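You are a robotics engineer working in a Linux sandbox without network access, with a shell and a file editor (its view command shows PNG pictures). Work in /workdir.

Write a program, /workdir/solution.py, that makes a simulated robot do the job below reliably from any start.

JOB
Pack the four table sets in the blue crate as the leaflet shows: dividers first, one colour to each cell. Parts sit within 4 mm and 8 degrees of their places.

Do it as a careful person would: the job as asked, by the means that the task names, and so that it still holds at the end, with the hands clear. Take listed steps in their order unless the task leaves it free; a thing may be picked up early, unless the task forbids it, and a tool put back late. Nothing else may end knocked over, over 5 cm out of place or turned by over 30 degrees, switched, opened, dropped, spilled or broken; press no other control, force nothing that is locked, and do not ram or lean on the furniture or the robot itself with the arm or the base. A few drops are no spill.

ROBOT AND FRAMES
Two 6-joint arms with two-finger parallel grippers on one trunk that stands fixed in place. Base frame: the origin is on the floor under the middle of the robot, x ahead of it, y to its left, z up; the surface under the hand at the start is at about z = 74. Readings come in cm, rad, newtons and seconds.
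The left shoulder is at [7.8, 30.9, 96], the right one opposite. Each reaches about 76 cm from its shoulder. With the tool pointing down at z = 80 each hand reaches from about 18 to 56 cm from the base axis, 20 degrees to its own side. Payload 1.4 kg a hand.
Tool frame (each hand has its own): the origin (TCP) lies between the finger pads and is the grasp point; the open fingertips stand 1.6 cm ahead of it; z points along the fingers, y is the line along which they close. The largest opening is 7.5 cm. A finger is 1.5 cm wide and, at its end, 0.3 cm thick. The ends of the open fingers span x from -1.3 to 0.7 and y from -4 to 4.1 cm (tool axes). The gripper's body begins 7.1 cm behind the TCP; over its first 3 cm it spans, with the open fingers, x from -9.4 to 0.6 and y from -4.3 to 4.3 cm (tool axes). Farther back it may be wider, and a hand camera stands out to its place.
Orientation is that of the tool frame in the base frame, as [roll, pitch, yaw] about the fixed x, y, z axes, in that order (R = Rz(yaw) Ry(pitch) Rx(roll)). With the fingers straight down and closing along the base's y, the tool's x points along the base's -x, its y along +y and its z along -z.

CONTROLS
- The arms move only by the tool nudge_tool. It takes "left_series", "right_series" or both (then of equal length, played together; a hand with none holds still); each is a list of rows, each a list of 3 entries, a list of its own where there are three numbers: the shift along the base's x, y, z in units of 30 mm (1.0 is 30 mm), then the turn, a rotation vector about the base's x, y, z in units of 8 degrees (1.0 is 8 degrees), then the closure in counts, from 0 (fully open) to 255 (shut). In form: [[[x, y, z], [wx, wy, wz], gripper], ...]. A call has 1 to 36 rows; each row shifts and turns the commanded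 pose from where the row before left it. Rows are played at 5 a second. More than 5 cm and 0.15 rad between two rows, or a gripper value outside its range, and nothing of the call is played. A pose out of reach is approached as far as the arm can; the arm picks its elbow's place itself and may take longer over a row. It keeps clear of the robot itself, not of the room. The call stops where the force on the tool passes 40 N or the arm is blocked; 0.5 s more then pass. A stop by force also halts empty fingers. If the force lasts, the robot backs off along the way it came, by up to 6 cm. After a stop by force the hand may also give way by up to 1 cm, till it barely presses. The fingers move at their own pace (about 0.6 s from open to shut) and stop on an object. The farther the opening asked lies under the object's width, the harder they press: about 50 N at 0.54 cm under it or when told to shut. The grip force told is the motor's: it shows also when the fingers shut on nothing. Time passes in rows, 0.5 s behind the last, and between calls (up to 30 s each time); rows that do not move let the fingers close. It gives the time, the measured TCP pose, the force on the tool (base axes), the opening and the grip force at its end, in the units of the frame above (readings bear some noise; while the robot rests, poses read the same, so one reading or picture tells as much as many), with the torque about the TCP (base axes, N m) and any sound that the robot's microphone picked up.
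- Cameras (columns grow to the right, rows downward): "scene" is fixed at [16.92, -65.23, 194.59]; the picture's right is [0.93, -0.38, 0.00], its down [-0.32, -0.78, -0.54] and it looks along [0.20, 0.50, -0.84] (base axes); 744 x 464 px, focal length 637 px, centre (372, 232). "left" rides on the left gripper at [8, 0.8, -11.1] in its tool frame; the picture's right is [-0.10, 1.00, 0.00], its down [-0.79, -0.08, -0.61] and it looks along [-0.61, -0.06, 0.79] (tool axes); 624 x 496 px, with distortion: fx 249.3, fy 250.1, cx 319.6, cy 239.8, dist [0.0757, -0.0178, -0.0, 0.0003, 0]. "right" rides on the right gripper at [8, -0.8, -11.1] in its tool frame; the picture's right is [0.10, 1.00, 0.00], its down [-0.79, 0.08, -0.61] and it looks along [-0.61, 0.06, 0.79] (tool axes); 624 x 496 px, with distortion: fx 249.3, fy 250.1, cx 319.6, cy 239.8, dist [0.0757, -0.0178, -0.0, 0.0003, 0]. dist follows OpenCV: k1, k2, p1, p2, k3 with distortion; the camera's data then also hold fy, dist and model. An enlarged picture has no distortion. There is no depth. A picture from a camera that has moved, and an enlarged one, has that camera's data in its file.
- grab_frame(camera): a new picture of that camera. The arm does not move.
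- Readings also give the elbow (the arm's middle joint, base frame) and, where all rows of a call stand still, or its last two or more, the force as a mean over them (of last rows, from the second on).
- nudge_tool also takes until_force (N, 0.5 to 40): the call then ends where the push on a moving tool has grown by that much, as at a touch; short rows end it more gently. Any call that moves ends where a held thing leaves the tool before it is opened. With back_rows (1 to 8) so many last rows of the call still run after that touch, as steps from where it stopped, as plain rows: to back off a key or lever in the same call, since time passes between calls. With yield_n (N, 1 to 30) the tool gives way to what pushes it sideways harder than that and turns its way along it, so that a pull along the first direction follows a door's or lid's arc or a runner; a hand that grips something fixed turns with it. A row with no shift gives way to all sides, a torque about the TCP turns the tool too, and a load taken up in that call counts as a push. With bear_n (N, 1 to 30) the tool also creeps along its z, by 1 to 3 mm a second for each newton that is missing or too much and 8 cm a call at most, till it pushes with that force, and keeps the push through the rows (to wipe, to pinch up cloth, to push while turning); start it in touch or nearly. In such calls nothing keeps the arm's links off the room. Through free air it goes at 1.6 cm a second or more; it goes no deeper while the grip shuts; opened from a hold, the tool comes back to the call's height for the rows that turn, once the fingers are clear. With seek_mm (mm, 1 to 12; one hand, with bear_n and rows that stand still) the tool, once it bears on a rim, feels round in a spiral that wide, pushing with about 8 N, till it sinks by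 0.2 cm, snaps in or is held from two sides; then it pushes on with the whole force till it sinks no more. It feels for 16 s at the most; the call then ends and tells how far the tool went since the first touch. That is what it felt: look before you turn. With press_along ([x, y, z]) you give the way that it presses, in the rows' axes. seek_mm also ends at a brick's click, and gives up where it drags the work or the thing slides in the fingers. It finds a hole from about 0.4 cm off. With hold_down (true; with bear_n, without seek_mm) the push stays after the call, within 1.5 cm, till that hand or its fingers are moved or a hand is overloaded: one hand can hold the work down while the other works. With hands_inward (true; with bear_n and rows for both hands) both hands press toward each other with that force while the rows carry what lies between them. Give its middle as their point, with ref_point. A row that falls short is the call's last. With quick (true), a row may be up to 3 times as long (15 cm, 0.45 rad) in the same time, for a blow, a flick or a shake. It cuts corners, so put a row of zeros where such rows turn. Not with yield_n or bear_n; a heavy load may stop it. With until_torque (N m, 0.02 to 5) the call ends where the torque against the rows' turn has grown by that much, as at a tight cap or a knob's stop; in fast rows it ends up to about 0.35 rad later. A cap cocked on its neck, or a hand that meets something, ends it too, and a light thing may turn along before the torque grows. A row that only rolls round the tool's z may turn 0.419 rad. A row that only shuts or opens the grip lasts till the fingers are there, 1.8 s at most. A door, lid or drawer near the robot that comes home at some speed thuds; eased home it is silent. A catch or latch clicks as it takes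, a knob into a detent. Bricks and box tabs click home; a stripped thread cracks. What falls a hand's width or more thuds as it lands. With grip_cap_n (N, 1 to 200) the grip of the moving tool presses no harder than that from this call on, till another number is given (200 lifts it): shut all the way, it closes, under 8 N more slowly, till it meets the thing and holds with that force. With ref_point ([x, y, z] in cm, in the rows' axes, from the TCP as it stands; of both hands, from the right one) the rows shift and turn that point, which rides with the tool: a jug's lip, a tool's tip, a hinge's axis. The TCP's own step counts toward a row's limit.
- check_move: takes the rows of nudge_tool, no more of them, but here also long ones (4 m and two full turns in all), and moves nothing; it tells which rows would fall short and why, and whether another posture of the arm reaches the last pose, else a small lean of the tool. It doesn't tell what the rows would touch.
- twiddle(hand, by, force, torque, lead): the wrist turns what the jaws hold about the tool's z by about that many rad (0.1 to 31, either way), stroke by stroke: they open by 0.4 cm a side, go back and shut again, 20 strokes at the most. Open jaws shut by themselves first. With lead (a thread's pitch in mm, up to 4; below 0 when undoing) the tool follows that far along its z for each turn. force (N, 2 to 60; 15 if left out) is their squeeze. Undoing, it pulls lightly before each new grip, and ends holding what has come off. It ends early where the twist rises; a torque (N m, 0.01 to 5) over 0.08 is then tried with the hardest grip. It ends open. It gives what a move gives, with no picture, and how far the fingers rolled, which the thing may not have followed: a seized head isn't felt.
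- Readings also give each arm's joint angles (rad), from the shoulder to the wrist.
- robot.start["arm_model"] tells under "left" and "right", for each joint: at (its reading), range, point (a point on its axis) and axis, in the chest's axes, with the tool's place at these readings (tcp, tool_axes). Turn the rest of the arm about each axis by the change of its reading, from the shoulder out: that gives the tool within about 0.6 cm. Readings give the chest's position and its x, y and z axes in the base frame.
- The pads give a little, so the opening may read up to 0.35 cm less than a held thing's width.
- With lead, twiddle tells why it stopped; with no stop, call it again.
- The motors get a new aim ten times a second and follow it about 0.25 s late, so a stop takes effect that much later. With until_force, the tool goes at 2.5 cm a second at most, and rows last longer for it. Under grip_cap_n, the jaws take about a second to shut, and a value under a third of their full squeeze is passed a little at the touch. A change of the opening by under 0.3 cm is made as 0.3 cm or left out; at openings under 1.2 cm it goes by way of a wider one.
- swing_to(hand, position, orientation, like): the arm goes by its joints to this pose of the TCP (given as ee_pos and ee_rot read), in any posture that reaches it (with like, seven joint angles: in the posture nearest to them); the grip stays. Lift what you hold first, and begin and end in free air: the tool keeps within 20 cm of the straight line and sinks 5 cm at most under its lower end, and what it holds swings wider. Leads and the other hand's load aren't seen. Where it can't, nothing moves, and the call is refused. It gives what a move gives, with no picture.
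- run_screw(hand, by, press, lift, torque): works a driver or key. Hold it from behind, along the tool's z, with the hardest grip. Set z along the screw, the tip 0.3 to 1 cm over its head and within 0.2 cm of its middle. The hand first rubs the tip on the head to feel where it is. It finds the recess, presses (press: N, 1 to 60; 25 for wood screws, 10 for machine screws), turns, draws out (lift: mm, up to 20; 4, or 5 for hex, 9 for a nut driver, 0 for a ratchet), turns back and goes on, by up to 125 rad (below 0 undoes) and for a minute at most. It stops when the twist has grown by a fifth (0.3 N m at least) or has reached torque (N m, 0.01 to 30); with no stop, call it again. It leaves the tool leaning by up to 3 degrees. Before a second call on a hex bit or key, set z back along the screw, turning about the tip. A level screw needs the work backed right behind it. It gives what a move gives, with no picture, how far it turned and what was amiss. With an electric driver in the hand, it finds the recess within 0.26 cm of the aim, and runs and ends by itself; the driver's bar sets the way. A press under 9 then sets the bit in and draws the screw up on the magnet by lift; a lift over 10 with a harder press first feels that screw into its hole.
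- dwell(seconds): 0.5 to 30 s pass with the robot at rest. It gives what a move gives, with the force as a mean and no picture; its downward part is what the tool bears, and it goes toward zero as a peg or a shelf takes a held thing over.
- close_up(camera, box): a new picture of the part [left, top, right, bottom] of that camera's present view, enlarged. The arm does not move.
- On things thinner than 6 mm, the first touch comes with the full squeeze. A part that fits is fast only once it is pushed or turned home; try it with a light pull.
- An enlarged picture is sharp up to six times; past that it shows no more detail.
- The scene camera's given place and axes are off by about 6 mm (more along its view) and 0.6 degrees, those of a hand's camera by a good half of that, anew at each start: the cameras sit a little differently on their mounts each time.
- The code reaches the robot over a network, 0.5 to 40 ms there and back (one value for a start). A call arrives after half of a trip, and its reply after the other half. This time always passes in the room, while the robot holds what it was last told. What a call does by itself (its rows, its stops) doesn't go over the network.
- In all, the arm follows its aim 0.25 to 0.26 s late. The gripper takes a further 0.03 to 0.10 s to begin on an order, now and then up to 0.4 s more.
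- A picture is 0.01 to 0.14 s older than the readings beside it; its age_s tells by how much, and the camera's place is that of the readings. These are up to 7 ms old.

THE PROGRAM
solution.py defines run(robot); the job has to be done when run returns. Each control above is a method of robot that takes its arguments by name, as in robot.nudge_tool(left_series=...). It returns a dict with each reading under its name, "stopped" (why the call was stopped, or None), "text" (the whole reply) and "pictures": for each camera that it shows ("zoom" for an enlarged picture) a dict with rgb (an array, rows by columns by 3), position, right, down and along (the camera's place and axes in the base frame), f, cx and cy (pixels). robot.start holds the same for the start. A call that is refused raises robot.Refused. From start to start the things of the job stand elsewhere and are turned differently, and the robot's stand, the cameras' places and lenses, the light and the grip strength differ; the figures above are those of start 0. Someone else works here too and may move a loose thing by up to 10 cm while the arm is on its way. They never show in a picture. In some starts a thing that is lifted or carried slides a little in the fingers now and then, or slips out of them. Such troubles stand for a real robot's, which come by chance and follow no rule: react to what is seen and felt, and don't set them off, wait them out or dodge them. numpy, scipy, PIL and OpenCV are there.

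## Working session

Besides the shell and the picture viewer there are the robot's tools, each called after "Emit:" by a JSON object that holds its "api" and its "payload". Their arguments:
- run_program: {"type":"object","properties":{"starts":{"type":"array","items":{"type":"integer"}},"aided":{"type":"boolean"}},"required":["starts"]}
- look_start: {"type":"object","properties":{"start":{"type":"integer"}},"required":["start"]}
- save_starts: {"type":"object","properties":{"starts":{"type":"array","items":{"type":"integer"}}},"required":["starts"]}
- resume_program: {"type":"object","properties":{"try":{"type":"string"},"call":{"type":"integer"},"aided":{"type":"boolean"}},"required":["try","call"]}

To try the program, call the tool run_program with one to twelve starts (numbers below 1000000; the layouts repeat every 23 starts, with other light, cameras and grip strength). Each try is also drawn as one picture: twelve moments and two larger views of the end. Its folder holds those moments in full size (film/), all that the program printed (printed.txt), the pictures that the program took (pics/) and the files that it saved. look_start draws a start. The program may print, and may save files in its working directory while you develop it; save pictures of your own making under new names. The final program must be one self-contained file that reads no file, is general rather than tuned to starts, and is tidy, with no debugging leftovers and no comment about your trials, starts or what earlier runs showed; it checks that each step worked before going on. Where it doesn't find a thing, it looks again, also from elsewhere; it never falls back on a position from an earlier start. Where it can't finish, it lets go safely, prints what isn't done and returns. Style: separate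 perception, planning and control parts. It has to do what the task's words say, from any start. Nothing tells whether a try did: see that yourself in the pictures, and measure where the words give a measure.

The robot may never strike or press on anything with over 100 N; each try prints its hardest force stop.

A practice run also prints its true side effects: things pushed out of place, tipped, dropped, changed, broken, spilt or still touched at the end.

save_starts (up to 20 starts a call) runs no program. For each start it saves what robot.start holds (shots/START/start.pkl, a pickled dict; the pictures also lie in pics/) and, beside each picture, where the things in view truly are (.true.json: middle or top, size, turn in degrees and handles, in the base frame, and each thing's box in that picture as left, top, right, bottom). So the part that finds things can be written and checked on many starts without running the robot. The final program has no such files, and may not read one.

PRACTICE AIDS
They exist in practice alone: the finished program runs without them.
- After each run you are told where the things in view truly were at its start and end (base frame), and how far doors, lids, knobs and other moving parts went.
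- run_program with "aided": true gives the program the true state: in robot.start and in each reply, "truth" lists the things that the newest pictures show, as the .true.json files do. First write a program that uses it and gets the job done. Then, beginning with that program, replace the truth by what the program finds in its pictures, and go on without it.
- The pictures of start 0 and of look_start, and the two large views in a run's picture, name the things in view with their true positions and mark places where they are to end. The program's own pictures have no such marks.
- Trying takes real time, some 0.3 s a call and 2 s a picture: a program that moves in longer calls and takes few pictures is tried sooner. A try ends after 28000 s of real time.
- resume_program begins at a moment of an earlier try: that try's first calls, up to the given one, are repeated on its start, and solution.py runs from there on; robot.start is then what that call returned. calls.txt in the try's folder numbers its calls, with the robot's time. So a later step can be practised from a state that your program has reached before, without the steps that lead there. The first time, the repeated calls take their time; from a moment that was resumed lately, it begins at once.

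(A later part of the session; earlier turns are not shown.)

```bash
cd /workdir && cat src/g_task.py
```

```text
# ======================================================================================================
# TASK
# ======================================================================================================

class Scout:
    """Takes the arms through free air, and keeps the world up to date with what their cameras see."""

    def __init__(self, world, rig):
        self.world, self.rig = world, rig
        self.used = {name: [] for name in HANDS}
        self.clues, self.crate_known = [], False

    def travel(self, hand, q, gap=FULL_GAP):
        """Takes an arm to joint readings; empty fingers take a gap on the way."""
        load = self.world.load_of(hand)
        if not load:
            self.rig.set_gap(hand, gap)
        surroundings = surroundings_of(self.world, [load], [self.world.other(hand)])
        self.rig.fly(hand, plan_path(hand, surroundings, q, hand.gap if load else max(gap, hand.gap), load))

    def park(self, hand, outward=60):
        if np.linalg.norm(hand.reading - folded(outward)) > 0.1:
            self.travel(hand, folded(outward))

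    def make_room(self, worker, tools, target):
        """Has the other arm stand clear of a worker's way through some tool poses, with its camera on a target."""
        watcher = self.world.other(worker)
        q = watching_posture(self.world, watcher, worker, [worker.reading_for(tool) for tool in tools], target)
        if q is not watcher.reading:
            self.travel(watcher, q)

    def look(self, cameras, subject=None, target=None, radius=17.0):
        """Takes pictures and updates all that they show. Gives them, and whether the subject was found."""
        world = self.world
        views = [self.rig.picture(camera, subject.middle if subject else target, radius) for camera in cameras]
        if world.observe(views, world.crate) is False:
            matched, shown = world.agreement(views, world.crate)
            if matched < 0.45 * (shown - 20):
                self.crate_known = False
                raise Setback('the crate is not where it was')
        for thing, view in itertools.product(world.things, views):
            if thing not in (subject, world.crate):
                world.take_in(view, thing)
        for view in views if subject else ():
            world.reconsider(view, subject)
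        return views, subject and world.observe(views, subject)

    def confirm(self, thing, *camera_sets):
        """Gives the first pictures that show a thing. If none does and no hand has it, it counts as lost."""
        for cameras in camera_sets:
            views, seen = self.look(cameras, thing)
            if seen and not self.world.miscoloured(views, thing):
                return views
        if not thing.holder:
            self.lose(thing)
        raise Setback(f'the {thing} is not where it was')

    def lose(self, thing):
        self.clues.insert(0, thing.middle)
        self.world.things.remove(thing)
        self.world.shake(thing.middle)

    def find_crate(self):
        for camera, *turns in LOOKOUTS:
            for outward, name in sorted(zip(turns, HANDS), reverse=True):
                self.park(self.world.hands[name], outward)
            self.crate_known = any(self.world.discover_crate(self.rig.picture(camera, pose[:3, 3], 22))
                                   for pose in self.world.crate_candidates(self.rig.picture(camera))[:2])
            if self.crate_known:
                return
        raise Setback('the crate was not found')

    def scan(self, name, spots):
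        """Views of spots on the table, each from a new posture of a hand, and one by the scene camera.

        Each comes with its camera's pose relative to the crate, which outlasts later corrections."""
        world, hand, records = self.world, self.world.hands[name], []
        self.park(world.other(hand))
        for spot in spots:
            q = viewpoint(hand, surroundings_of(world), spot, self.used[name])
            if q is not None:
                self.used[name].append(q)
                self.travel(hand, q)
                view, = self.look([name])[0]
                world.see_jaws(view)
                records.append((view, inverse(world.crate.pose) @ view.pose))
        view, = self.look(['scene'], target=np.mean(spots, axis=0) + 3 * Z, radius=20)[0]
        return records + [(view, inverse(world.crate.pose) @ view.pose)]

    def discover(self, records, wanted, centre=None):
        for view, local in records:
            view.pose = self.world.crate.pose @ local
        self.world.discover([view for view, _ in records], wanted, centre)

    def calibrate(self, name):
        """Learns an arm's errors from views of the crate."""
        crate = self.world.crate
        self.scan(name, [crate.pose[:3, 3]] * 3)
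        matched, shown = self.world.agreement([self.rig.picture(name)], crate)
        if matched < 0.75 * max(shown, 50):
            raise Setback(f'the {name} camera does not show the crate where it should be')

    def survey(self, wanted):
        """Calibrates the arms and finds the parts beside the crate."""
        crate, records = self.world.crate, []
        for name, side in SIDE.items():
            self.calibrate(name)
            records += self.scan(name, crate.pose[:3, 3] + SURVEY_SPOTS * (1, side, 1))
        self.discover(records, wanted)

    def search(self, wanted):
        """Looks for missing parts: where they were last seen, near their like, and then all over the table."""
        world = self.world
        clues = self.clues[:world.missing(wanted).total()]
        centres = clues + [clue + 13 * offset for clue in clues for offset in circle(3)]
        centres += [thing.middle for kind, _ in world.missing(wanted) for thing in world.of_kind(kind)]
        centres += [world.crate.middle + y * Y for y in (-35, 35, 0)]
        for area in apart(np.array([shift(x, y, TABLE_Z) for x, y, _ in centres]), 12, 8):
            if world.missing(wanted):
                records = self.scan('left' if area[1, 3] > 0 else 'right', apply(area, 4 * circle(3)))
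                self.discover(records, wanted, area[:3, 3] if clues else None)

    def look_over(self):
        """Sees whether the table sets have stayed where they were put."""
        world, target = self.world, self.world.crate.middle + 4 * Z
        for hand in world.hands.values():
            self.make_room(hand, [hand.pose], target)
        views, _ = self.look(CAMERAS, target=target, radius=20)
        for kind in ('spoon', 'cup', 'bowl', 'dish'):
            for thing in world.of_kind(kind):
                world.observe(views, thing)


SURVEY_SPOTS = np.array([(0, 20, 0), (6, 32, 0), (-8, 38, 0), (0, 44, 0)])
CAMERAS = ('scene',) + HANDS


class Handler:
    """Takes parts and sets them down."""

    def __init__(self, world, rig, scout):
        self.world, self.rig, self.scout = world, rig, scout
        self.vacated, self.drifts = [], {}

    def pick(self, thing, hold):
        """Takes a thing from where it stands, or from the other hand."""
        hand, grasp, rig, giver = hold.hand, hold.grasp, self.rig, thing.holder
        reach, way = inverse(thing.slack_pose) @ hold.tool, way_out(hold.tool, grasp)

        def tool_as_seen():
            seen = thing.slack_pose @ reach
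            distance, angle = np.linalg.norm(twist_between(hold.tool, seen).reshape(2, 3), axis=1)
            if angle > 30 * DEG or (distance + 6 * angle > 1.2 and not giver and NO_HOLD
                                    is Router(self.world, thing).best_hold(hand, grasp, [seen], grasp.entry_gap)):
                raise Setback(f'the {thing} stands otherwise than it seemed')
            return seen

        if thing.kind == 'spoon':
            self.scout.look(['scene'], thing)
        rig.get_in_step(hand)
        self.scout.travel(hand, hand.reading_for(moved(hold.tool, grasp.standoff * way)), grasp.entry_gap)
        self.scout.confirm(thing, HANDS if giver else [hand.name], CAMERAS)
        tool = tool_as_seen()
        rig.line(hand, moved(tool, (grasp.standoff - 1) * way), moved(tool, 0.4 * way))
        rig.expect(hand, hand.reading_for(tool), 1.3)
        self.scout.look([hand.name] + ['scene'] * (not thing.round or not thing.upright), thing)
        tool = tool_as_seen()
        rig.aim(hand, [Z], np.eye(4), apply(tool, [Z]), (0.1, 0.1, 0.1))
        rig.lower(hand, Z, apply(tool, Z)[2], 0.12)
        if (sag := tool[2, 3] - hand.pose[2, 3]) > 0.45:
            rig.hoist(hand, Z, sag - 0.1)
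        rig.expect(hand, hand.reading_for(tool), 0.8)
        rig.grip(hand, 0)
        if hand.empty or hand.gap > grasp.entry_gap - 0.7:
            raise Setback(f'the fingers have not closed on the {thing}')
        # The fingers square the thing between them, but leave it as it is along their pads.
        held = from_twist(twist_between(hand.pose, thing.pose @ reach) * (1, 0, 1, 0, 1, 0)) @ inverse(grasp.holding)
        if giver:
            given = thing.grasp
            rig.grip(giver, given.exit_gap)
            self.attach(thing, hold, held)
            rig.withdraw(giver, given)
        else:
            self.draw_out(thing, hold, held)

    def attach(self, thing, hold, held):
        """Believes a thing to be held. An upright cup, gripped across its rim, has hardly moved."""
        share = 0.16 if thing.kind == 'cup' and thing.upright else 1.0
        thing.grasp = hold.grasp
        self.world.put(thing, hold.hand.pose @ held, share * held_spread(thing, held), hold.hand)

    def draw_out(self, thing, hold, held):
        """Lifts a thing off its place. If the arm sags, it has stuck and its tray hangs on it, so it is put back."""
        hand, carrier, stand = hold.hand, thing.parent, thing.slack_pose
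        pocketed = thing.upright and not thing.round
        free = stand @ inverse(held) if pocketed and thing.kind == 'spoon' else eased(thing, hand.pose)
        slide = (free - hand.pose)[:3, 3] * (thing.kind == 'divider')
        self.world.drag(carrier, free[:3, 3], 0.7 * slide, 0.03 if thing.round else 0.2 + 0.3 * np.linalg.norm(slide))
        if thing.upright and not thing.in_crate:
            self.vacated.append((thing.kind, self.world.tracker.leave_behind(thing)))
        self.attach(thing, hold, held)
        if np.linalg.norm(free - hand.pose) > 0.15:
            self.rig.line(hand, free, stride=0.5)
        self.rig.line(hand, lifted := moved(free, LIFT * way_up(thing, free)))
        if hand.pose[2, 3] < lifted[2, 3] - (1.2 if pocketed else 2.0):
            self.rig.line(hand, free, stride=0.7)
            self.let_go(thing, stand, carrier)
            raise Setback(f'the {thing} has stuck')

    def let_go(self, thing, pose, carrier):
        hand = thing.holder
        self.rig.grip(hand, thing.grasp.exit_gap)
        self.world.put(thing, pose, resting_spread(pose, *SETTLING[thing.kind]), carrier)
        if not thing.upright:
            self.world.tracker.restart(thing, loose_spread(thing.shape, 0.3))
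        self.rig.withdraw(hand, thing.grasp)

    def check_hold(self, thing, cameras):
        """Sees how a thing now sits in the fingers. True if the pictures tell it."""
        _, seen = self.scout.look(cameras, thing, radius=13 if thing.kind == 'spoon' else 17)
        if thing.holder.empty and not seen:
            raise Setback(f'the {thing} has left the fingers')
        return seen

    def hand_over(self, thing, goal):
        """Passes a thing to the other hand. Gives the hold with which that one will set it down at a goal."""
        giver, taker = thing.holder, self.world.other(thing.holder)
        self.check_hold(thing, [giver.name, 'scene'])
        router = Router(self.world, thing)
        meeting = router.meeting(giver, thing.grasp, router.receivable(taker, goal))
        if meeting is None:
            raise Setback(f'the {thing} cannot be handed over')
        self.scout.make_room(giver, [meeting.giving], meeting.giving[:3, 3])
        self.scout.travel(giver, giver.reading_for(meeting.giving))
        self.check_hold(thing, HANDS)
        self.pick(thing, meeting.put._replace(tool=thing.pose @ meeting.taking))
        if meeting.put.tool is not None:
            self.scout.make_room(taker, [meeting.put.tool], goal.pose[:3, 3] + 4 * Z)
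        return meeting.put

    def put_down(self, thing, goal, hold):
        """Sets a thing down at a goal. A vessel is aimed against the drift that it has had there before."""
        hand, grasp, halfway = hold.hand, hold.grasp, stagger(self.world, thing, goal) / 2
        drift = self.drifts.setdefault((goal, hand, id(grasp)), np.zeros(3))
        seat = min((Frame(shift(*halfway - drift) @ spin @ grasp.release, goal) for spin in symmetries(thing)),
                   key=lambda seat: np.linalg.norm(twist_between(tool_for(thing, seat.pose), hold.tool)[3:]))
        self.scout.travel(hand, hand.reading_for(tool_for(thing, seat.pose, LIFT)))
        self.scout.make_room(hand, [hold.tool], goal.pose[:3, 3] + 4 * Z)
        self.check_hold(thing, [hand.name] if thing.round else HANDS)
        if thing.round or tilt_of(seat.pose) > 45 * DEG:
            self.set_down(thing, seat)
        elif thing.kind == 'spoon':
            self.insert_spoon(thing, seat)
        else:
            self.insert_divider(thing, seat)
        self.let_go(thing, seat.pose @ inverse(grasp.release), goal.parent)
        views = self.scout.confirm(thing, HANDS, CAMERAS)
        for vessel in stack_at(self.world, goal)[1:]:
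            self.world.observe(views, vessel)
        if thing.round and thing.upright:
            miss = apply(inverse(goal.pose), thing.pose[:3, 3]) - halfway
            drift[:2] = np.clip(drift + miss / 2, -0.25, 0.25)[:2]

    def dip(self, thing, seat, points, targets, tolerances, depth):
        """Aims points of a held thing at targets in a seat's axes, and lowers the first by a depth past its target."""
        held = apply(thing.local, points)
        self.rig.aim(thing.holder, held, seat.pose, np.array(targets), tolerances)
        self.rig.lower(thing.holder, held[0], apply(seat.pose, targets[0])[2] - depth, 0.2 + 0.2 * depth)

    def insert_divider(self, thing, seat):
        """Dips the near end into its slot, sets it against the wall, and lets the far end down into its own slot.

        An end that has drifted beside its slot is next aimed against that drift."""
        hand, rim = thing.holder, Crate.HEIGHT - Crate.FLOOR
        toward = np.sign(seat.pose[:3, 0] @ (arm_base(hand.name) - seat.pose[:3, 3]))
        ends, depths, drifts = np.array([12.7 * toward * X, -12.7 * toward * X]), np.zeros(2), np.zeros(2)

        def hold_ends_at(near, far, past):
            slanted = seat.pose @ shift(past * toward) @ turn('y', toward * (far - near) / 25.4)
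            self.rig.line(hand, tool_for(thing, slanted, (near + far) / 2), stride=0.7)

        def depths_and_misses():
            self.check_hold(thing, CAMERAS)
            x, y, z = apply(inverse(seat.pose) @ thing.pose, ends).T
            return (rim - z) * (abs(x) > 12.1) * (abs(y) < 0.4), np.clip(y, -0.25, 0.25)

        for aside in (0, 0, 0, 0.13, -0.13) * 2:
            if depths[0] < 0.25:
                hold_ends_at(rim + 0.5, rim + 2.3, -0.2)
                self.check_hold(thing, CAMERAS)
                self.dip(thing, seat, ends, ends + (-0.2 * toward, aside - drifts[0], rim),
                         [(0.12, 0.045, 0.1), (9, 0.12, 99)], 0.8)
                depths, misses = depths_and_misses()
                drifts[0] += 0.6 * (misses[0] - aside)
            if depths[0] >= 0.25:
                hold_ends_at(rim - 1.0, rim + 0.6, 0.1)
                self.check_hold(thing, CAMERAS)
                for height, leeway, depth in ((0.25, 0.1, 0), (0.1, 0.05, 1.0)):
                    targets = ends[::-1] + [(0.1 * toward, aside - drifts[1], rim + height), 2.7 * Z]
                    self.dip(thing, seat, ends[::-1], targets, [(0.15, leeway, 0.1), (9, 0.15, 99)], depth)
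                depths, misses = depths_and_misses()
                drifts[1] += 0.6 * (misses[1] - aside)
            if min(depths) >= 0.25:
                hold_ends_at(-0.5, -0.5, 0)
                depths, _ = depths_and_misses()
            if min(depths) > rim - 1.0:
                return
        raise Setback(f'the {thing} does not go into its slots')

    def insert_spoon(self, thing, seat):
        hand, rim = thing.holder, Crate.POCKET_TOP - Crate.FLOOR
        for x, y in ((0, 0), (0, 0), (0.25, 0), (-0.25, 0), (0, 0.25), (0, -0.25)):
            self.rig.line(hand, tool_for(thing, seat.pose, rim + 0.7))
            self.check_hold(thing, CAMERAS)
            self.dip(thing, seat, [0 * Z], [(x, y, rim)], (0.06, 0.06, 0.1), 0.9)
            if (inverse(seat.pose) @ thing.pose)[2, 3] < rim - 0.45:
                self.rig.line(hand, tool_for(thing, seat.pose, 1.8), tool_for(thing, seat.pose), stride=0.7)
                seen = self.check_hold(thing, HANDS)
                if seen and ground_distance(thing, seat) < 0.6 and (thing.pose - seat.pose)[2, 3] < 1.2:
                    return
            self.world.tracker.loosen(thing, held_spread(thing, thing.local) / 4)
        raise Setback(f'the {thing} does not go into its pocket')

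    def set_down(self, thing, seat):
        self.rig.line(thing.holder, tool_for(thing, seat.pose, 5.5), tool_for(thing, seat.pose, 0.8))
        self.check_hold(thing, CAMERAS)
        for leeway in (0.15, 0.19, math.inf):
            self.dip(thing, seat, [0 * Z], [0 * Z], (0.08, 0.08, 0.1), 0.03)
            if ground_distance(thing, seat) < leeway:
                return
            self.rig.hoist(thing.holder, thing.local[:3, 3], 0.6)

    def set_aside(self, thing):
        """Gets rid of a held thing that can't be packed."""
        hand = thing.holder
        self.scout.park(self.world.other(hand))
        tool = landing(self.world, thing)
        if tool is None:
            raise Setback(f'there is no room to set the {thing} down')
        self.scout.travel(hand, hand.reading_for(moved(tool, LIFT * Z)))
        self.rig.line(hand, tool)
        self.let_go(thing, thing.pose, self.world.carrier_at(thing.middle))

    def get_clear(self):
        """Takes both hands into free air after a setback, and forgets a thing that has left the fingers."""
        self.rig.call('dwell', seconds=1.0)
        for hand in self.world.hands.values():
            self.rig.get_in_step(hand)
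            load = self.world.load_of(hand)
            if not load and hand.grip_force > 10:
                self.rig.grip(hand, min(FULL_GAP, hand.gap + 1.5))
            if hand.pose[2, 3] < CRUISING_Z - 2:
                self.world.mishaps.append(hand.pose)
                self.rig.line(hand, moved(hand.pose, LIFT * (Z if load else way_out(hand.pose))))
            if load and hand.empty and not self.scout.look([hand.name], load)[1]:
                self.scout.lose(load)


def tool_for(thing, pose, height=0.0):
    """The tool's pose that holds a thing at some height above a pose."""
    return moved(pose @ inverse(thing.local), height * Z)


class Packer:
    """Works through the leaflet until every place is seen to be filled."""
    ATTEMPTS, SETBACKS = 8, 25

    def __init__(self, robot):
        self.world = World(robot.start)
        self.rig = Rig(robot, self.world)
        self.scout = Scout(self.world, self.rig)
        self.handler = Handler(self.world, self.rig, self.scout)
        self.steps, self.latest, self.setbacks = [], None, 0

    @property
    def places(self):
        return [place for step in self.steps for place in step]

    @property
    def wanted(self):
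        return Counter((place.kind, place.colour) for place in self.places)

    def attempt(self, action, *arguments):
        """Runs an action. After a setback, says so and gets the hands clear. True if it worked."""
        try:
            action(*arguments)
            return True
        except Setback as setback:
            print(f'Setback: {setback}.')
        self.setbacks += 1
        self.world.unsettle()
        for _ in range(3):
            with contextlib.suppress(Setback):
                self.handler.get_clear()
                break
        return False

    def sits_well(self, thing, place):
        """A vessel that has just been set down has to leave a margin, and be centred on the one under it too."""
        if place is self.latest and place.attempts < 4 and thing.round:
            stacked = place.pose @ shift(*stagger(self.world, thing, place))
            return max(misfit(thing, place.pose), misfit(thing, stacked)) < 0.65 + 0.07 * place.attempts
        return misfit(thing, place.pose) < 1

    def occupant(self, place):
        return next((thing for thing in self.world.of_kind(place.kind, place.colour)
                     if not thing.holder and self.sits_well(thing, place)), None)

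    def open_places(self):
        """The empty places for a part in hand, or else of the first step that has any.

        If the upper divider is home, so is the lower."""
        held = [thing.kind for thing in self.world.loads]
        steps = self.steps[2:] if self.occupant(self.places[1]) else self.steps
        steps = sorted(steps, key=lambda step: step[0].kind not in held)
        return next(filter(None, ([place for place in step if not self.occupant(place)] for step in steps)), [])

    def unpacked(self, kind, colour=None):
        packed = [self.occupant(place) for place in self.places]
        return [thing for thing in self.world.of_kind(kind, colour) if thing not in packed]

    def choose(self, places):
        """The next errand toward filling some places, or None."""
        kind, errands = places[0].kind, []
        for colour in dict.fromkeys(place.colour for place in places):
            errands += share_out(self.world, self.unpacked(kind, colour),
                                 [place for place in places if place.colour == colour],
                                 self.rests_for(kind), self.free_spots())
        return most_urgent([errand for errand in errands if errand.route.take])

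    def free_spots(self):
        """The spots on the trays from which a dish or a bowl has gone."""
        spots = [spot for kind, spot in self.handler.vacated if kind in ('dish', 'bowl')]
        return unoccupied(spots, self.world.things, 10)

    def rests_for(self, kind):
        """The free places where a thing of some kind can stand for a while."""
        places = unoccupied([place for place in self.places if place.kind == kind], self.world.of_kind(kind), 4)
        if kind == 'spoon':
            return [Frame(place.local @ flip, place.parent) for place in places for flip in FLIPS]
        return {'divider': [], 'dish': self.free_spots()}.get(kind, self.free_spots() + places)

    def carry(self, thing, route):
        _, take, put, stop = route
        self.scout.make_room(take.hand, [hold.tool for hold in (take, put) if hold.hand is take.hand],
                             stop.pose[:3, 3] + 4 * Z)
        if not thing.holder:
            self.handler.pick(thing, take)
        if put.hand is not take.hand:
            put = self.handler.hand_over(thing, stop)
        if put.tool is not None:
            self.handler.put_down(thing, stop, put)

    def uncover(self, place):
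        """Moves the vessels of later steps off a place, onto free spots."""
        for vessel in stack_at(self.world, place):
            if ORDER.index(vessel.kind) > ORDER.index(place.kind):
                route = Router(self.world, vessel).to_any(self.free_spots())
                if not route.take:
                    raise Setback(f'the {vessel} is in the way')
                self.carry(vessel, route)

    def fill_one(self, places):
        if not self.scout.crate_known:
            self.scout.find_crate()
        for place in places:
            self.uncover(place)
        missing = self.world.missing(self.wanted)
        if any(missing[place.kind, place.colour] for place in places):
            self.scout.search(self.wanted)
        thing, self.latest, route = self.choose(places) or (None, places[0], None)
        self.latest.attempts += 1
        if thing is None:
            for doubtful in self.unpacked(places[0].kind):
                if not doubtful.holder:
                    self.scout.lose(doubtful)
            raise Setback(f'no {places[0].colour} {places[0].kind} is within reach')
        self.carry(thing, route)
        if route.stop is not self.latest and (route := Router(self.world, thing).best_route(self.latest)).take:
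            self.carry(thing, route)

    def get_bearings(self):
        self.world.forget()
        for name, hand in self.world.hands.items():
            self.world.see_jaws(self.rig.picture(name))
            self.rig.get_in_step(hand)
        self.scout.find_crate()
        self.steps = leaflet_steps(self.world.crate)
        self.scout.survey(self.wanted)
        self.scout.search(self.wanted)

    def stand_back(self):
        for thing in self.world.loads:
            self.handler.set_aside(thing)
        for hand in sorted(self.world.hands.values(), key=lambda hand: -hand.pose[2, 3]):
            self.scout.park(hand, 20)

    def persist(self, action):
        return any(self.attempt(action) for _ in range(3))

    def fill_all(self):
        """Fills places until a look over the crate shows none empty, or until trying has become hopeless."""
        while (places := self.open_places()) and self.setbacks < self.SETBACKS:
            if max(place.attempts for place in places) >= self.ATTEMPTS:
                break
            self.attempt(self.fill_one, places)
            if not self.open_places():
                self.persist(self.scout.look_over)

    def pack(self):
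        if not self.persist(self.get_bearings):
            print('Nothing is packed: the crate was not found.')
            return
        self.fill_all()
        self.persist(self.stand_back)
        left = [f'{place.colour} {place.kind}' for place in self.places if not self.occupant(place)]
        print('Not packed: ' + ', '.join(left) + '.' if left else 'All parts are packed.')


def run(robot):
    Packer(robot).pack()
```

```bash
cd /workdir && cat src/e_planning.py | head -400
```

```text
# ======================================================================================================
# PLANNING
# ======================================================================================================

LIFT, CRUISING_Z = 6.5, TABLE_Z + 17.5
CLIP_PLAY = 10 * DEG
CUP_CREEP = 0.06  # how far a cup shifts along the pads as it touches down and is let go
FINGERS_DOWN = turn('y', math.pi)
FINGER_APEX, FINGER_WEDGE = np.array([FINGER_FRONT, 0, 2.73]), 41.4 * DEG

# ------------------------------------------------------------------------------------------------------
# The leaflet: where each part belongs, in the crate's axes
# ------------------------------------------------------------------------------------------------------

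ALLOWED_DISTANCE, ALLOWED_ANGLE = 0.4, 8 * DEG
ORDER = 'divider', 'dish', 'bowl', 'cup', 'spoon'
CELL_COLOURS = {(1, 1): 'green', (1, -1): 'white', (-1, 1): 'white', (-1, -1): 'green'}
FOOT_HEIGHTS = {'dish': Crate.FLOOR, 'bowl': Crate.FLOOR + 0.5, 'cup': Crate.FLOOR + 1.3}


class Place(Frame):
    def __init__(self, crate, kind, colour, local):
        super().__init__(local, crate)
        self.kind, self.colour, self.attempts = kind, colour, 0


def leaflet_steps(crate):
    """The places to be filled, step by step."""
    steps = [[Place(crate, 'divider', 'yellow', shift(z=Crate.FLOOR) @ turn('z', 90 * DEG))],
             [Place(crate, 'divider', 'red', shift(z=Crate.FLOOR))]]
    for kind, height in FOOT_HEIGHTS.items():
        steps.append([Place(crate, kind, colour, shift(x * Crate.CELL, y * Crate.CELL, height))
                      for (x, y), colour in CELL_COLOURS.items()])
    steps.append([Place(crate, 'spoon', colour,
                        shift(x * Crate.POCKET, y * Crate.POCKET, Crate.FLOOR) @ turn('z', math.atan2(y, x)))
                  for (x, y), colour in CELL_COLOURS.items()])
    return steps


def symmetries(thing):
    """The turns about its z that leave a thing looking the same."""
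    count = 24 if thing.round else 2 if thing.kind == 'divider' else 1
    return [turn('z', 2 * math.pi * k / count) for k in range(count)]


def stack_at(world, place):
    """The vessels that stand at a place, from the top down."""
    return [vessel for kind in reversed(FOOT_HEIGHTS) for vessel in world.of_kind(kind)
            if not vessel.holder and ground_distance(vessel, place) < 3]


def stagger(world, thing, place):
    """How far the vessel that is to carry a thing in a place stands off it sideways, in the place's axes."""
    return next((apply(inverse(place.pose), vessel.pose[:3, 3]) * (1, 1, 0) for vessel in stack_at(world, place)
                 if ORDER.index(vessel.kind) < ORDER.index(thing.kind)), np.zeros(3))


def misfit(thing, pose):
    """How far a thing is off a pose, as a share of what the job allows."""
    offset = inverse(pose) @ thing.pose
    distance = np.linalg.norm(apply(offset, thing.shape.middle) - thing.shape.middle)
    angle = min(np.linalg.norm(rotation_vector(offset @ spin)) for spin in symmetries(thing))
    return max(distance / ALLOWED_DISTANCE, (tilt_of(offset) if thing.round else angle) / ALLOWED_ANGLE)


# ------------------------------------------------------------------------------------------------------
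# Grasps
# ------------------------------------------------------------------------------------------------------

# The tool's pose in a part's axes as the fingers close and once they have squared the part; from how far they come;
# the gap that they come and leave with; how much less than the best the grasp is liked for taking the part and for
# setting it down; how the part stands in its place when it is let go; from which of its sides the fingers come; and
# whether their tips touch what it lies on.
Grasp = namedtuple('Grasp', 'closing holding standoff entry_gap exit_gap take_cost set_cost release side flat',
                   defaults=[np.eye(4), Z, False])
FLIPS = np.eye(4), turn('z', math.pi)


def degrees(*values):
    return np.array(values) * DEG


def pinch(depth, tilt):
    """The tool reaching down over an edge that runs along x, tilted along the edge toward its camera."""
    apex_depth = depth + 1.33 * math.cos(tilt - 24 * DEG)
    sideways = apex_depth * (math.tan(tilt) + math.tan(tilt - FINGER_WEDGE)) / 2
    return shift(sideways, 0, -apex_depth) @ FINGERS_DOWN @ turn('y', -tilt) @ shift(*-FINGER_APEX)


def tilt_cost(tilt):
    return ((tilt - 8 * DEG) / (30 * DEG)) ** 2


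def flat_grasps(middles, across, normal, width, tilts):
    """Grasps from edge to edge by the very fingertips, for a part that lies flat."""
    for middle, side, flip, tilt in itertools.product(middles, (normal, -normal), FLIPS, tilts):
        face = shift(*middle)
        face[:3, :3] = np.column_stack([np.cross(across, side), across, side])
        pose = face @ shift(z=-0.5) @ flip @ FINGERS_DOWN @ turn('y', -tilt) @ shift(z=-1.5)
        yield Grasp(pose, pose, 4, width + 1.7, width + 1.7, 2, 12, side=-pose[:3, 2], flat=True)


def divider_grasps():
    """Pinches of the top edge. Where the arm can't stand upright, the fingers close on the strip at a lean."""
    for offset, tilt, lean in itertools.product((2.5, -2.5, -5, -7.5, -10), degrees(8, 22, 35, 45),
                                                degrees(*np.arange(-25, 26, 2.5))):
        depth = 1.9 if abs(lean) < 12 * DEG else 1.4
        closing = (shift(offset, 0, 4.2 - depth) @ turn('x', lean) @ shift(0, depth * math.sin(lean) / 2, depth)
                   @ pinch(depth, tilt))
        yield Grasp(closing, shift(offset, 0, 4.2) @ pinch(depth, tilt), 4, 2.2 + abs(lean), 1.8,
                    tilt_cost(tilt) / 3 + (offset / 15) ** 2 + (lean / (6 * DEG)) ** 2,
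                    1.5 * tilt_cost(tilt) + (offset / 7) ** 2)
    yield from flat_grasps([(x, 0, 2.1) for x in (-4, 4, -8, 8)], Z, Y, 4.2, degrees(4, 20))


def spoon_grasps():
    """Pinches of the head, between its hollow and its back or from edge to edge, and of the handle clear of it."""
    for tilt, flip in itertools.product(degrees(-25, -10, 5, 20, 33, 43, 52, 62, 70), FLIPS):
        reach, cant = flip @ FINGERS_DOWN @ turn('y', -tilt), (0.9 + 1.7 * math.cos(tilt)) * DEG
        pose = shift(0.39, 0, 10.2) @ turn('y', cant) @ turn('z', 90 * DEG) @ reach @ shift(0.9, 0, 0.9)
        yield Grasp(pose, pose, 6.5, 4.0, 3.6, 0, tilt_cost(tilt))
        pose = shift(-0.1, 0, 10.2) @ reach @ shift(0.7, 0, 0)
        yield Grasp(pose, pose, 5.5, 6.8, 6.4, 1.8, tilt_cost(tilt))
    for grasp in flat_grasps([6.1 * Z, 5.0 * Z, 2.5 * Z], Y, X, 1.1, degrees(-32, -26, 5, 23, 29)):
        x, _, z = apply(grasp.closing, FINGERS[1].cloud).T
        if (abs(x[z > 8.8]) > 0.4).all():
            yield grasp


def cup_grasps(shape):
    """Grasps across the rim. With the most slanted ones, a cup that lies on its side can be stood up."""
    for tilt in degrees(0, 12, 24, 35, 44, 50, 55, 58, 61):
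        pose = shift(z=shape.rim_z) @ pinch(1.3, tilt)
        yield Grasp(pose, pose, 4, FULL_GAP, 6.8, tilt_cost(tilt) / 2, tilt_cost(tilt) ** 2, shift(-CUP_CREEP))
    for tilt in degrees(-100, -80, -62, -54, -47, 44, 51, 65, 85, 105, 120):
        pose = shift(z=shape.rim_z - 0.3) @ FINGERS_DOWN @ turn('y', -tilt) @ shift(0.7, 0, 0)
        yield Grasp(pose, pose, 4, FULL_GAP, 6.8, 2, 12, side=-pose[:3, 2])


def wall_grasps(shape, flare, depth, raises):
    """Pinches of a flared wall. The fingers may need their side of the vessel raised to have room in a cell."""
    rim, foot = shift(0, shape.rim_radius, shape.rim_z), shift(y=-shape.wall[0, 0])
    for tilt, flip, upright, raised in itertools.product(degrees(5, 20, 32), FLIPS, (0, 0.4, 0.8), raises):
        closing, holding = (rim @ turn('x', -share * flare) @ flip @ pinch(depth, tilt) for share in (1 - upright, 1))
        yield Grasp(closing, holding, 4, 1.9, 2.3 if raised else 1.5, upright + upright ** 2,
                    tilt_cost(tilt) + (raised - raises[0]) / (10 * DEG), foot @ turn('x', raised) @ inverse(foot))


GRASPS = {'divider': list(divider_grasps()), 'spoon': list(spoon_grasps()), 'cup': list(cup_grasps(SHAPES['cup'])),
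          'bowl': list(wall_grasps(SHAPES['bowl'], 14 * DEG, 1.7, degrees(0))),
          'dish': list(wall_grasps(SHAPES['dish'], 33 * DEG, 1.1, degrees(15, 22)))}


# ------------------------------------------------------------------------------------------------------
# Free space
# ------------------------------------------------------------------------------------------------------

class Obstacles:
    """Points to keep clear of, above the table."""

    def __init__(self, bodies, clouds=()):
        self.points = np.concatenate([apply(pose, shape.cloud) for pose, shape in bodies] + list(clouds))
        self.tree = KDTree(self.points)

    def clearance(self, bodies, limit=2.0, floor=TRAY_Z):
        """The least distance of (pose, shape) pairs from everything, up to a limit."""
        for pose, shape in bodies:
            limit = min(limit, (shape.corners @ pose[2, :3]).min() + pose[2, 3] - floor)
            near = self.tree.query_ball_point(apply(pose, shape.middle), shape.radius + max(limit, 0))
            if near and limit > 0:
                points = apply(inverse(pose), self.points[near])
                limit = min(solid.distance(points, limit) for solid in shape.solids)
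        return limit

    def arm_clearance(self, hand, q, gap, load=None, limit=2.0):
        """The clearance of an arm, also from its own base, and of the thing that it holds."""
        bodies = hand.bodies(q, gap)
        if load is not None:
            bodies.insert(0, (bodies[2][0] @ load.local, load.shape))
        corners = np.concatenate([apply(pose, shape.corners) for pose, shape in bodies[:-3]]) - arm_base(hand.name)
        return self.clearance(bodies, min(limit, np.hypot(corners[:, 0], corners[:, 1]).min() - 10))


def surroundings_of(world, ignored=(), arms=()):
    """The things, the robot's shelf, the leaflet that leans back behind the crate, and some arms as they stand."""
    clouds = [box(np.arange(SHELF[0][1], 12, -1), np.arange(*SHELF[1]), np.linspace(*SHELF[2], 5))]
    if world.crate in world.things:
        y, z = np.meshgrid(np.arange(-24, 24.1), np.arange(36.0))
        foot = world.crate.pose[0, 3] + Crate.HALF + 1
        foot = min(foot + 4, max([foot] + [apply(thing.pose, thing.shape.corners)[:, 0].max()
                                           for thing in world.things if not thing.holder]))
        clouds.append(np.stack([foot + 0.3 * z, world.crate.pose[1, 3] + y, TABLE_Z + z], axis=2).reshape(-1, 3))
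    return Obstacles([(thing.pose, thing.shape) for thing in world.things if thing not in ignored]
                     + [body for hand in arms for body in hand.bodies(hand.reading, hand.gap)], clouds)


def plan_path(hand, surroundings, goal, gap, load=None):
    """Joint readings that lead to a goal, arching up and drawing in no more than it takes to keep clear."""
    start = hand.reading
    shares = np.linspace(0, 1, 3 + int(max(abs(goal - start) * (50, 45, 35, 25, 18, 16)) / 1.5))
    wanted = 0.9 * min(surroundings.arm_clearance(hand, q, gap, load) for q in (start, goal))
    wanted = wanted + (1.8 - wanted) * ramp(np.minimum(shares, 1 - shares) * len(shares), 1, 5)
    arch = np.sin(ramp(np.minimum(shares, 1 - shares), 0, 0.25) * math.pi / 2)
    best = -math.inf, None
    for rise, fold in ((0, 0), (0.06, 0), (0.12, 0), (0.2, 0), (0.08, 0.3), (0.12, -0.3), (0.2, 0.3), (0.35, 0),
                       (0.35, -0.3), (0.35, 0.4), (0.2, 0.7), (0.5, 0.7)):
        detour = np.array([0, -rise - fold / 2, fold, rise - fold / 2, 0, 0])
        path = within_limits(start + shares[:, None] * (goal - start) + arch[:, None] * detour)
        spare = 0.0
        for q, distance in zip(path[1:-1], wanted[1:-1]):
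            spare = min(spare, surroundings.arm_clearance(hand, q, gap, load) - distance)
            if spare <= best[0]:
                break
        if spare > best[0]:
            best = spare, path
        if spare >= 0:
            break
    return best[1]


# ------------------------------------------------------------------------------------------------------
# Routes: from where a part is to where it belongs
# ------------------------------------------------------------------------------------------------------

# A grasp as one hand applies it, with the tool's pose in the room. Without a pose, the hand just keeps the part.
Hold = namedtuple('Hold', 'cost hand grasp tool', defaults=[None] * 3)
# The holds with which a part is taken and then set down at a stop. With different hands, it is handed over.
Route = namedtuple('Route', 'cost take put stop', defaults=[None] * 3)
# A handover: the pose of the giver's tool in the room, that of the taker's on the part, and the taker's next hold.
Meeting = namedtuple('Meeting', 'giving taking put')
NO_HOLD, NO_ROUTE = Hold(math.inf), Route(math.inf)
REGRIP_COST = 2.0
MEETING_POSES = [shift(37, rise, CRUISING_Z + rise) @ turn('z', yaw) @ turn('x', lean) for rise in (0, 4)
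                 for yaw in degrees(*range(0, 360, 18)) for lean in degrees(0, -20, 20, -45, 45, -70, 70)]


def unoccupied(frames, things, distance):
    taken = [thing.middle[:2] for thing in things if not thing.holder]
    return [frame for frame in frames if all(math.dist(spot, frame.pose[:2, 3]) > distance for spot in taken)]


def by_cost(options):
    return sorted((option for option in options if option[0] < math.inf), key=lambda option: option[0])


def way_out(tool, grasp=None):
    """The direction in which fingers leave: as near to their grasp's side, or to straight up, as their pads allow."""
    return tool[:3, :3] @ unit((grasp.side @ grasp.closing[:3, :3] if grasp else tool[2, :3]) * (1, 0, 1))


def way_up(thing, tool):
    """The direction in which a part is drawn from its place."""
    return way_out(tool) if thing.kind == 'divider' and thing.upright else Z


def eased(thing, tool):
    """Where a tool goes before it draws a part out. A divider that leans too far jams in its clips, so the hand
    first swings upright about its wrist, and the tray slides along a little."""
    lean = math.asin(tool[2, 1]) if thing.kind == 'divider' and thing.upright else 0.0
    swing = (lean - np.clip(lean, -CLIP_PLAY, CLIP_PLAY)) * unit(np.cross(Z, tool[:3, 1]))
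    wrist = shift(*(tool @ TOOL_TO_WRIST)[:3, 3])
    swung = wrist @ from_twist([0, 0, 0, *swing]) @ inverse(wrist) @ tool
    return moved(swung, (tool - swung)[2, 3] * Z)


def beds(thing, spots):
    """The ways of laying a fallen part on some spots, with the same side up."""
    attitude = max(ATTITUDES[thing.kind], key=lambda attitude: attitude[2, 0] * thing.pose[2, 0] - abs(attitude[2, 2]))
    x, y, _ = apply(attitude, thing.shape.middle)
    lying = shift(-x, -y, -apply(attitude, thing.shape.corners)[:, 2].min()) @ attitude
    return [Frame(spot.local @ turn('z', yaw) @ lying, spot.parent)
            for spot in sorted(spots, key=lambda spot: spot.pose[0, 3]) if ground_distance(spot, thing) < 35
            for yaw in degrees(*range(0, 360, 45))]


def landing(world, thing):
    """The nearest pose of the tool at which a held thing just touches down on a free patch, or None."""
    hand, surroundings = thing.holder, surroundings_of(world, [thing], [world.other(thing.holder)])
    drop = TRAY_Z - min(apply(pose, shape.corners)[:, 2].min()
                        for pose, shape in hand.head(hand.pose, FULL_GAP) + [(thing.pose, thing.shape)])
    for x, y in sorted(itertools.product(range(-39, 40, 3), repeat=2), key=np.linalg.norm):
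        tool = moved(hand.pose, (x, y, drop))
        if posture_cost(hand, tool, [LIFT * Z]) < math.inf and all(
                surroundings.arm_clearance(hand, hand.reading_for(moved(tool, rise * Z)), FULL_GAP, thing) > 0.5
                for rise in (1, 3, 5)):
            return tool
    return None


def posture_cost(hand, tool, approaches):
    """How awkward a tool pose and the ways to it are; infinite if impossible.

    A straight arm can't be aimed well. At the far end of a way, a joint may just meet its limit."""
    room, elbow = 1.0, math.pi
    for approach in (0 * Z, *approaches):
        q = hand.reading_for(moved(tool, approach))
        if joint_room(q) < 0.07 - 0.01 * np.linalg.norm(approach):
            return math.inf
        room, elbow = min(room, joint_room(q)), min(elbow, q[2])
    return 1.5 * ramp(room, 0.38, 0.11) ** 2 + 3 * ramp(room, 0.11, 0) + 8.5 * ramp(elbow, 0.95, 0.4) ** 2


class Router:
    """Plans how one thing gets from where it is to a goal."""

    def __init__(self, world, thing):
        self.hands, self.thing, self.spins = list(world.hands.values()), thing, symmetries(thing)
        self.surroundings, self.mishaps = surroundings_of(world, [thing]), world.mishaps
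        self.grasps = sorted(GRASPS[thing.kind], key=lambda grasp: grasp.take_cost + grasp.set_cost)
        self.holds = {}

    def best_route(self, goal, rests=(), spots=()):
        """The first leg toward a goal. A part that has fallen awkwardly is first laid down anew on a free spot."""
        best = self.route_from(self.thing, goal, rests)
        if self.thing.kind == 'divider':
            return self.from_hand_to_hand(goal, best)
        for bed in beds(self.thing, spots) if not self.thing.upright else ():
            if best.cost > 12:
                first = self.direct(self.thing, bed, 0, Route(min(best.cost, 50) - 3 * REGRIP_COST))
                cost = first.cost + self.route_from(bed, goal, rests).cost if first.take else math.inf
                if cost + REGRIP_COST < best.cost:
                    best = first._replace(cost=cost)
        return best

    def route_from(self, start, goal, rests):
        """The route to a goal, or to one of some rests if it pays to get a new grasp there."""
        best = self.direct(start, goal)
        for rest in rests if best.cost > 2 * REGRIP_COST else ():
            limit = min(best.cost, 50) - REGRIP_COST
            first = self.direct(start, rest, 0.1, Route(limit))
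            second = self.direct(rest, goal, 1.0, Route(limit - first.cost))
            if second.take:
                best = first._replace(cost=first.cost + second.cost + REGRIP_COST)
        return best

    def to_any(self, spots):
        """The easiest route to one of some spots."""
        return functools.reduce(lambda best, spot: self.direct(self.thing, spot, 0.1, best), spots, NO_ROUTE)

    def direct(self, start, goal, care=1.0, best=NO_ROUTE):
        """The best route with one grasp, if it beats the best so far; care tells how much accuracy matters."""
        for grasp, hand in itertools.product(self.grasps, self.hands):
            if grasp.take_cost + care * grasp.set_cost < best.cost:
                take = self.taking(hand, grasp, start)
                if take.cost + care * grasp.set_cost < best.cost:
                    put = self.setting(hand, grasp, goal, care)
                    if take.cost + put.cost < best.cost:
                        best = Route(take.cost + put.cost, take, put, goal)
        return best

    def from_hand_to_hand(self, goal, best):
        """The best route with a handover, if it beats the best so far."""
        for giver, taker in itertools.permutations(self.hands):
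            takes = by_cost(self.taking(giver, grasp, self.thing) for grasp in self.grasps
                            if grasp.take_cost + REGRIP_COST < best.cost)
            puts = self.receivable(taker, goal) if takes else []
            for take in takes:
                meeting = self.meeting(giver, take.grasp,
                                       [put for put in puts if take.cost + put.cost + REGRIP_COST < best.cost])
                if meeting:
                    best = Route(take.cost + meeting.put.cost + REGRIP_COST, take, meeting.put, goal)
        return best

    def taking(self, hand, grasp, start):
        if start is self.thing and start.holder:
            held = hand is start.holder and grasp is start.grasp
            return Hold(grasp.take_cost, hand, grasp, hand.pose) if held else NO_HOLD
        return self.hold_at(start, hand, grasp, True, grasp.take_cost)

    def setting(self, hand, grasp, goal, care=1.0):
        return self.hold_at(goal, hand, grasp, False, care * grasp.set_cost)

    def hold_at(self, frame, hand, grasp, taking, grasp_cost):
        key = frame, hand, id(grasp), taking
        if key not in self.holds:
            pose = frame.slack_pose if frame is self.thing else frame.pose
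            grip, gap = (grasp.closing, grasp.entry_gap) if taking else (grasp.release @ grasp.holding, grasp.exit_gap)
            self.holds[key] = self.best_hold(hand, grasp, [pose @ spin @ grip for spin in self.spins], gap)
        return self.holds[key]._replace(cost=self.holds[key].cost + grasp_cost)

    def best_hold(self, hand, grasp, tools, gap):
        """The best of several tool poses, by posture and by clearance."""
        best, clear = NO_HOLD, self.surroundings.clearance
        ways = [(LIFT * way_up(self.thing, tool), grasp.standoff * way_out(tool, grasp)) for tool in tools]
        for cost, tool in by_cost((posture_cost(hand, tool, way), tool) for tool, way in zip(tools, ways)):
            if cost >= best.cost:
                break
            bodies = hand.bodies(hand.reading_for(tool), gap)
            floor = TABLE_Z - 1.5 if grasp.flat else TRAY_Z
            clearance = min(clear(bodies[:2], 1.0, floor), clear(bodies[2:]) / 2 - 0.15)
            repeats = sum(np.linalg.norm(twist_between(tool, mishap) * (1, 1, 1, 4, 4, 4)) < 2
                          for mishap in self.mishaps)
            cost += 3 * ramp(clearance, 0.8, 0.0) ** 2 + 1.5 * repeats
            if clearance > 0.02 and cost < best.cost:
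                best = Hold(cost, hand, grasp, tool)
        return best

    def receivable(self, taker, goal):
```

```bash
cd /workdir && sed -n 400,530p src/e_planning.py
```

```text
    def receivable(self, taker, goal):
        """The holds that suit a thing which the other hand holds fast. For one that has fallen, any will do."""
        grasps = [grasp for grasp in self.grasps if not grasp.flat and np.allclose(grasp.closing, grasp.holding)]
        fallen = self.thing.grasp.flat if self.thing.holder else not self.thing.upright
        return by_cost([self.setting(taker, grasp, goal) for grasp in grasps]
                       + [Hold(10 + grasp.set_cost, taker, grasp) for grasp in grasps if fallen])

    def meeting(self, giver, grasp, puts):
        """The handover from a giver's grasp for the first of some holds that allows one."""
        holding = inverse(self.thing.local) if self.thing.holder else grasp.holding
        given = Obstacles(giver.head(holding, grasp.exit_gap))
        for put, spin in itertools.product(puts, self.spins):
            taking = spin @ put.grasp.holding
            if given.clearance(put.hand.head(taking, put.grasp.entry_gap), 4.0, -math.inf) < 3.5:
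                continue
            grips = (giver, grasp, holding), (put.hand, put.grasp, taking)
            for _, pose in by_cost((self.meeting_cost(pose, grips), pose) for pose in MEETING_POSES):
                one, other = (hand.bodies(hand.reading_for(pose @ grip), 2.0) for hand, _, grip in grips)
                if min(Obstacles(one).clearance(other, 4.0), self.surroundings.clearance(one + other, 4.0)) > 3:
                    return Meeting(pose @ holding, taking, put)
        return None

    @staticmethod
    def meeting_cost(pose, grips):
        cost = 0.3 * tilt_of(pose) + 0.1 * (pose[2, 3] - CRUISING_Z)
        for hand, grasp, grip in grips:
            if cost < math.inf:
                cost += posture_cost(hand, pose @ grip, [LIFT * way_out(pose @ grip, grasp)])
        return cost


Errand = namedtuple('Errand', 'thing place route')


def share_out(world, things, places, rests, spots):
    """Shares like things out among their places. One that is at a place already stays there."""
    costs, errands = np.zeros((len(things), len(places))), {}
    for (i, thing), (j, place) in itertools.product(enumerate(things), enumerate(places)):
        errands[i, j] = Errand(thing, place, Router(world, thing).best_route(place, rests, spots))
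        costs[i, j] = min(30, errands[i, j].route.cost) - 20 * (ground_distance(thing, place) < 4)
    return [errands[pair] for pair in zip(*linear_sum_assignment(costs))]


def most_urgent(errands):
    """The errand for a thing held, fallen or misplaced, or else the hardest whose place no other needs as a rest."""
    def urgency(errand):
        needed = any(ground_distance(other.route.stop, errand.place) < 4 for other in errands if other is not errand)
        astray = errand.thing.in_crate or not errand.thing.upright
        return bool(errand.thing.holder), astray, not needed, -errand.place.attempts, errand.route.cost

    return max(errands, key=urgency, default=None)


# ------------------------------------------------------------------------------------------------------
# Postures to look from
# ------------------------------------------------------------------------------------------------------

# The line of sight that passes clear of the fingers, as the z axis of a frame on the tool.
SIGHT = shift(8.0, 0, -11.1) @ turn('y', -14 * DEG)


def folded(outward):
    return np.array([-outward * DEG, -0.25, 1.95, 0.95, math.pi / 2, 0])


# The cameras that scan the table while nothing on it is known, with how far the left and the right arm turn outward.
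LOOKOUTS = (('scene', 60, 60), ('scene', 10, 85), ('scene', 85, 10), ('left', -20, 20), ('left', 0, 20),
            ('left', -45, 20), ('right', 25, -40), ('left', 25, 20), ('right', 20, -10))


@functools.cache
def high_postures(name):
    """A stock of postures high above the table, each with the frame of its line of sight."""
    postures = RANDOM.uniform((-1.3, -0.5, 0.7, 0.3, 0.5, -1.8), (1.1, 0.9, 2.3, 1.33, 2.65, 1.8), (25000, 6))
    tools = np.array([tool_at(name, q) for q in postures])
    high = tools[:, 2, 3] > CRUISING_Z
    return postures[high], tools[high] @ SIGHT


def sight_postures(hand, target, distances, aside):
    """Readings at which a hand's camera has a target at most an angle aside, each with the camera's place."""
    postures, eyes = high_postures(hand.name)
    seen = np.einsum('nji,nj->ni', eyes[:, :3, :3], target - eyes[:, :3, 3])
    facing = (abs(unit(seen)[:, :2]) < np.sin([5 * DEG, aside])).all(axis=1)
    facing &= (distances[0] < seen[:, 2]) & (seen[:, 2] < distances[1])
    return [(q - hand.excess(q), eye[:3, 3]) for q, eye in zip(postures[facing], eyes[facing])]


def viewpoint(hand, surroundings, target, used):
    """A posture from which a hand's camera sees a target: steeply, and unlike the used ones."""
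    def cost(option):
        q, eye = option
        novelty = min([np.linalg.norm((q - other) * (1.5, 1, 1, 1, 1, 0.5)) for other in used] + [1.0])
        return (0.4 / (novelty + 0.01) - 2.5 * unit(eye - target)[2] + ramp(np.linalg.norm(eye - target), 42, 58)
                + 0.1 * np.linalg.norm(q - hand.reading))

    options = sorted(sight_postures(hand, target, (29, 58), 14 * DEG), key=cost)
    return next((q for q, _ in options if surroundings.arm_clearance(hand, q, FULL_GAP, limit=4) > 3.5), None)


def watching_posture(world, hand, worker, postures, target):
    """A posture from which a hand watches a target, clear of the other arm on its way through some postures.

    It should look across the worker's own line of sight, past the worker, and not block the scene camera's view."""
    way = [q for start, end in zip([worker.reading] + postures, postures) for q in np.linspace(start, end, 5)]
    busy = Obstacles([body for q in way for body in worker.bodies(q, FULL_GAP)[2:]])
    surroundings = surroundings_of(world)
    probes, across = target + np.vstack([0 * Z, 3.5 * circle(6)]), tool_at(worker.name, postures[-1])[:3, 1]

    def hidden(eye, arm, q):
        return behind(probes - eye, triangles_from(shift(*eye), arm.bodies(q, FULL_GAP)[2:]), 0).mean()

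    def view_cost(q, eye):
        sight = unit(eye - target)
        return (np.linalg.norm(eye - target) / 50 - sight[2] + ramp(abs(sight @ across), 0.45, 0)
                + 2 * hidden(eye, worker, postures[-1]) + 0.15 * np.linalg.norm(q - hand.reading)
                + 0.4 * (q is not hand.reading))

    options = sight_postures(hand, target, (36, 65), 25 * DEG)
    if (abs(unit(apply(inverse(hand.pose @ SIGHT), target)) - Z) < (0.2, 0.55, 0.2)).all():
        options.append((hand.reading, (hand.pose @ SIGHT)[:3, 3]))
    best = math.inf, folded(70)
    for cost, q in sorted(((view_cost(*option), option[0]) for option in options), key=lambda option: option[0]):
        if cost < best[0] and surroundings.arm_clearance(hand, q, FULL_GAP, limit=4) > 3:
            room = busy.clearance(hand.bodies(q, FULL_GAP), 13)
            cost += ramp(room, 13, 7) + 0.7 * hidden(world.cameras['scene'].pose[:3, 3], hand, q)
            if room > 7 and cost < best[0]:
                best = cost, q
    return best[1]
```

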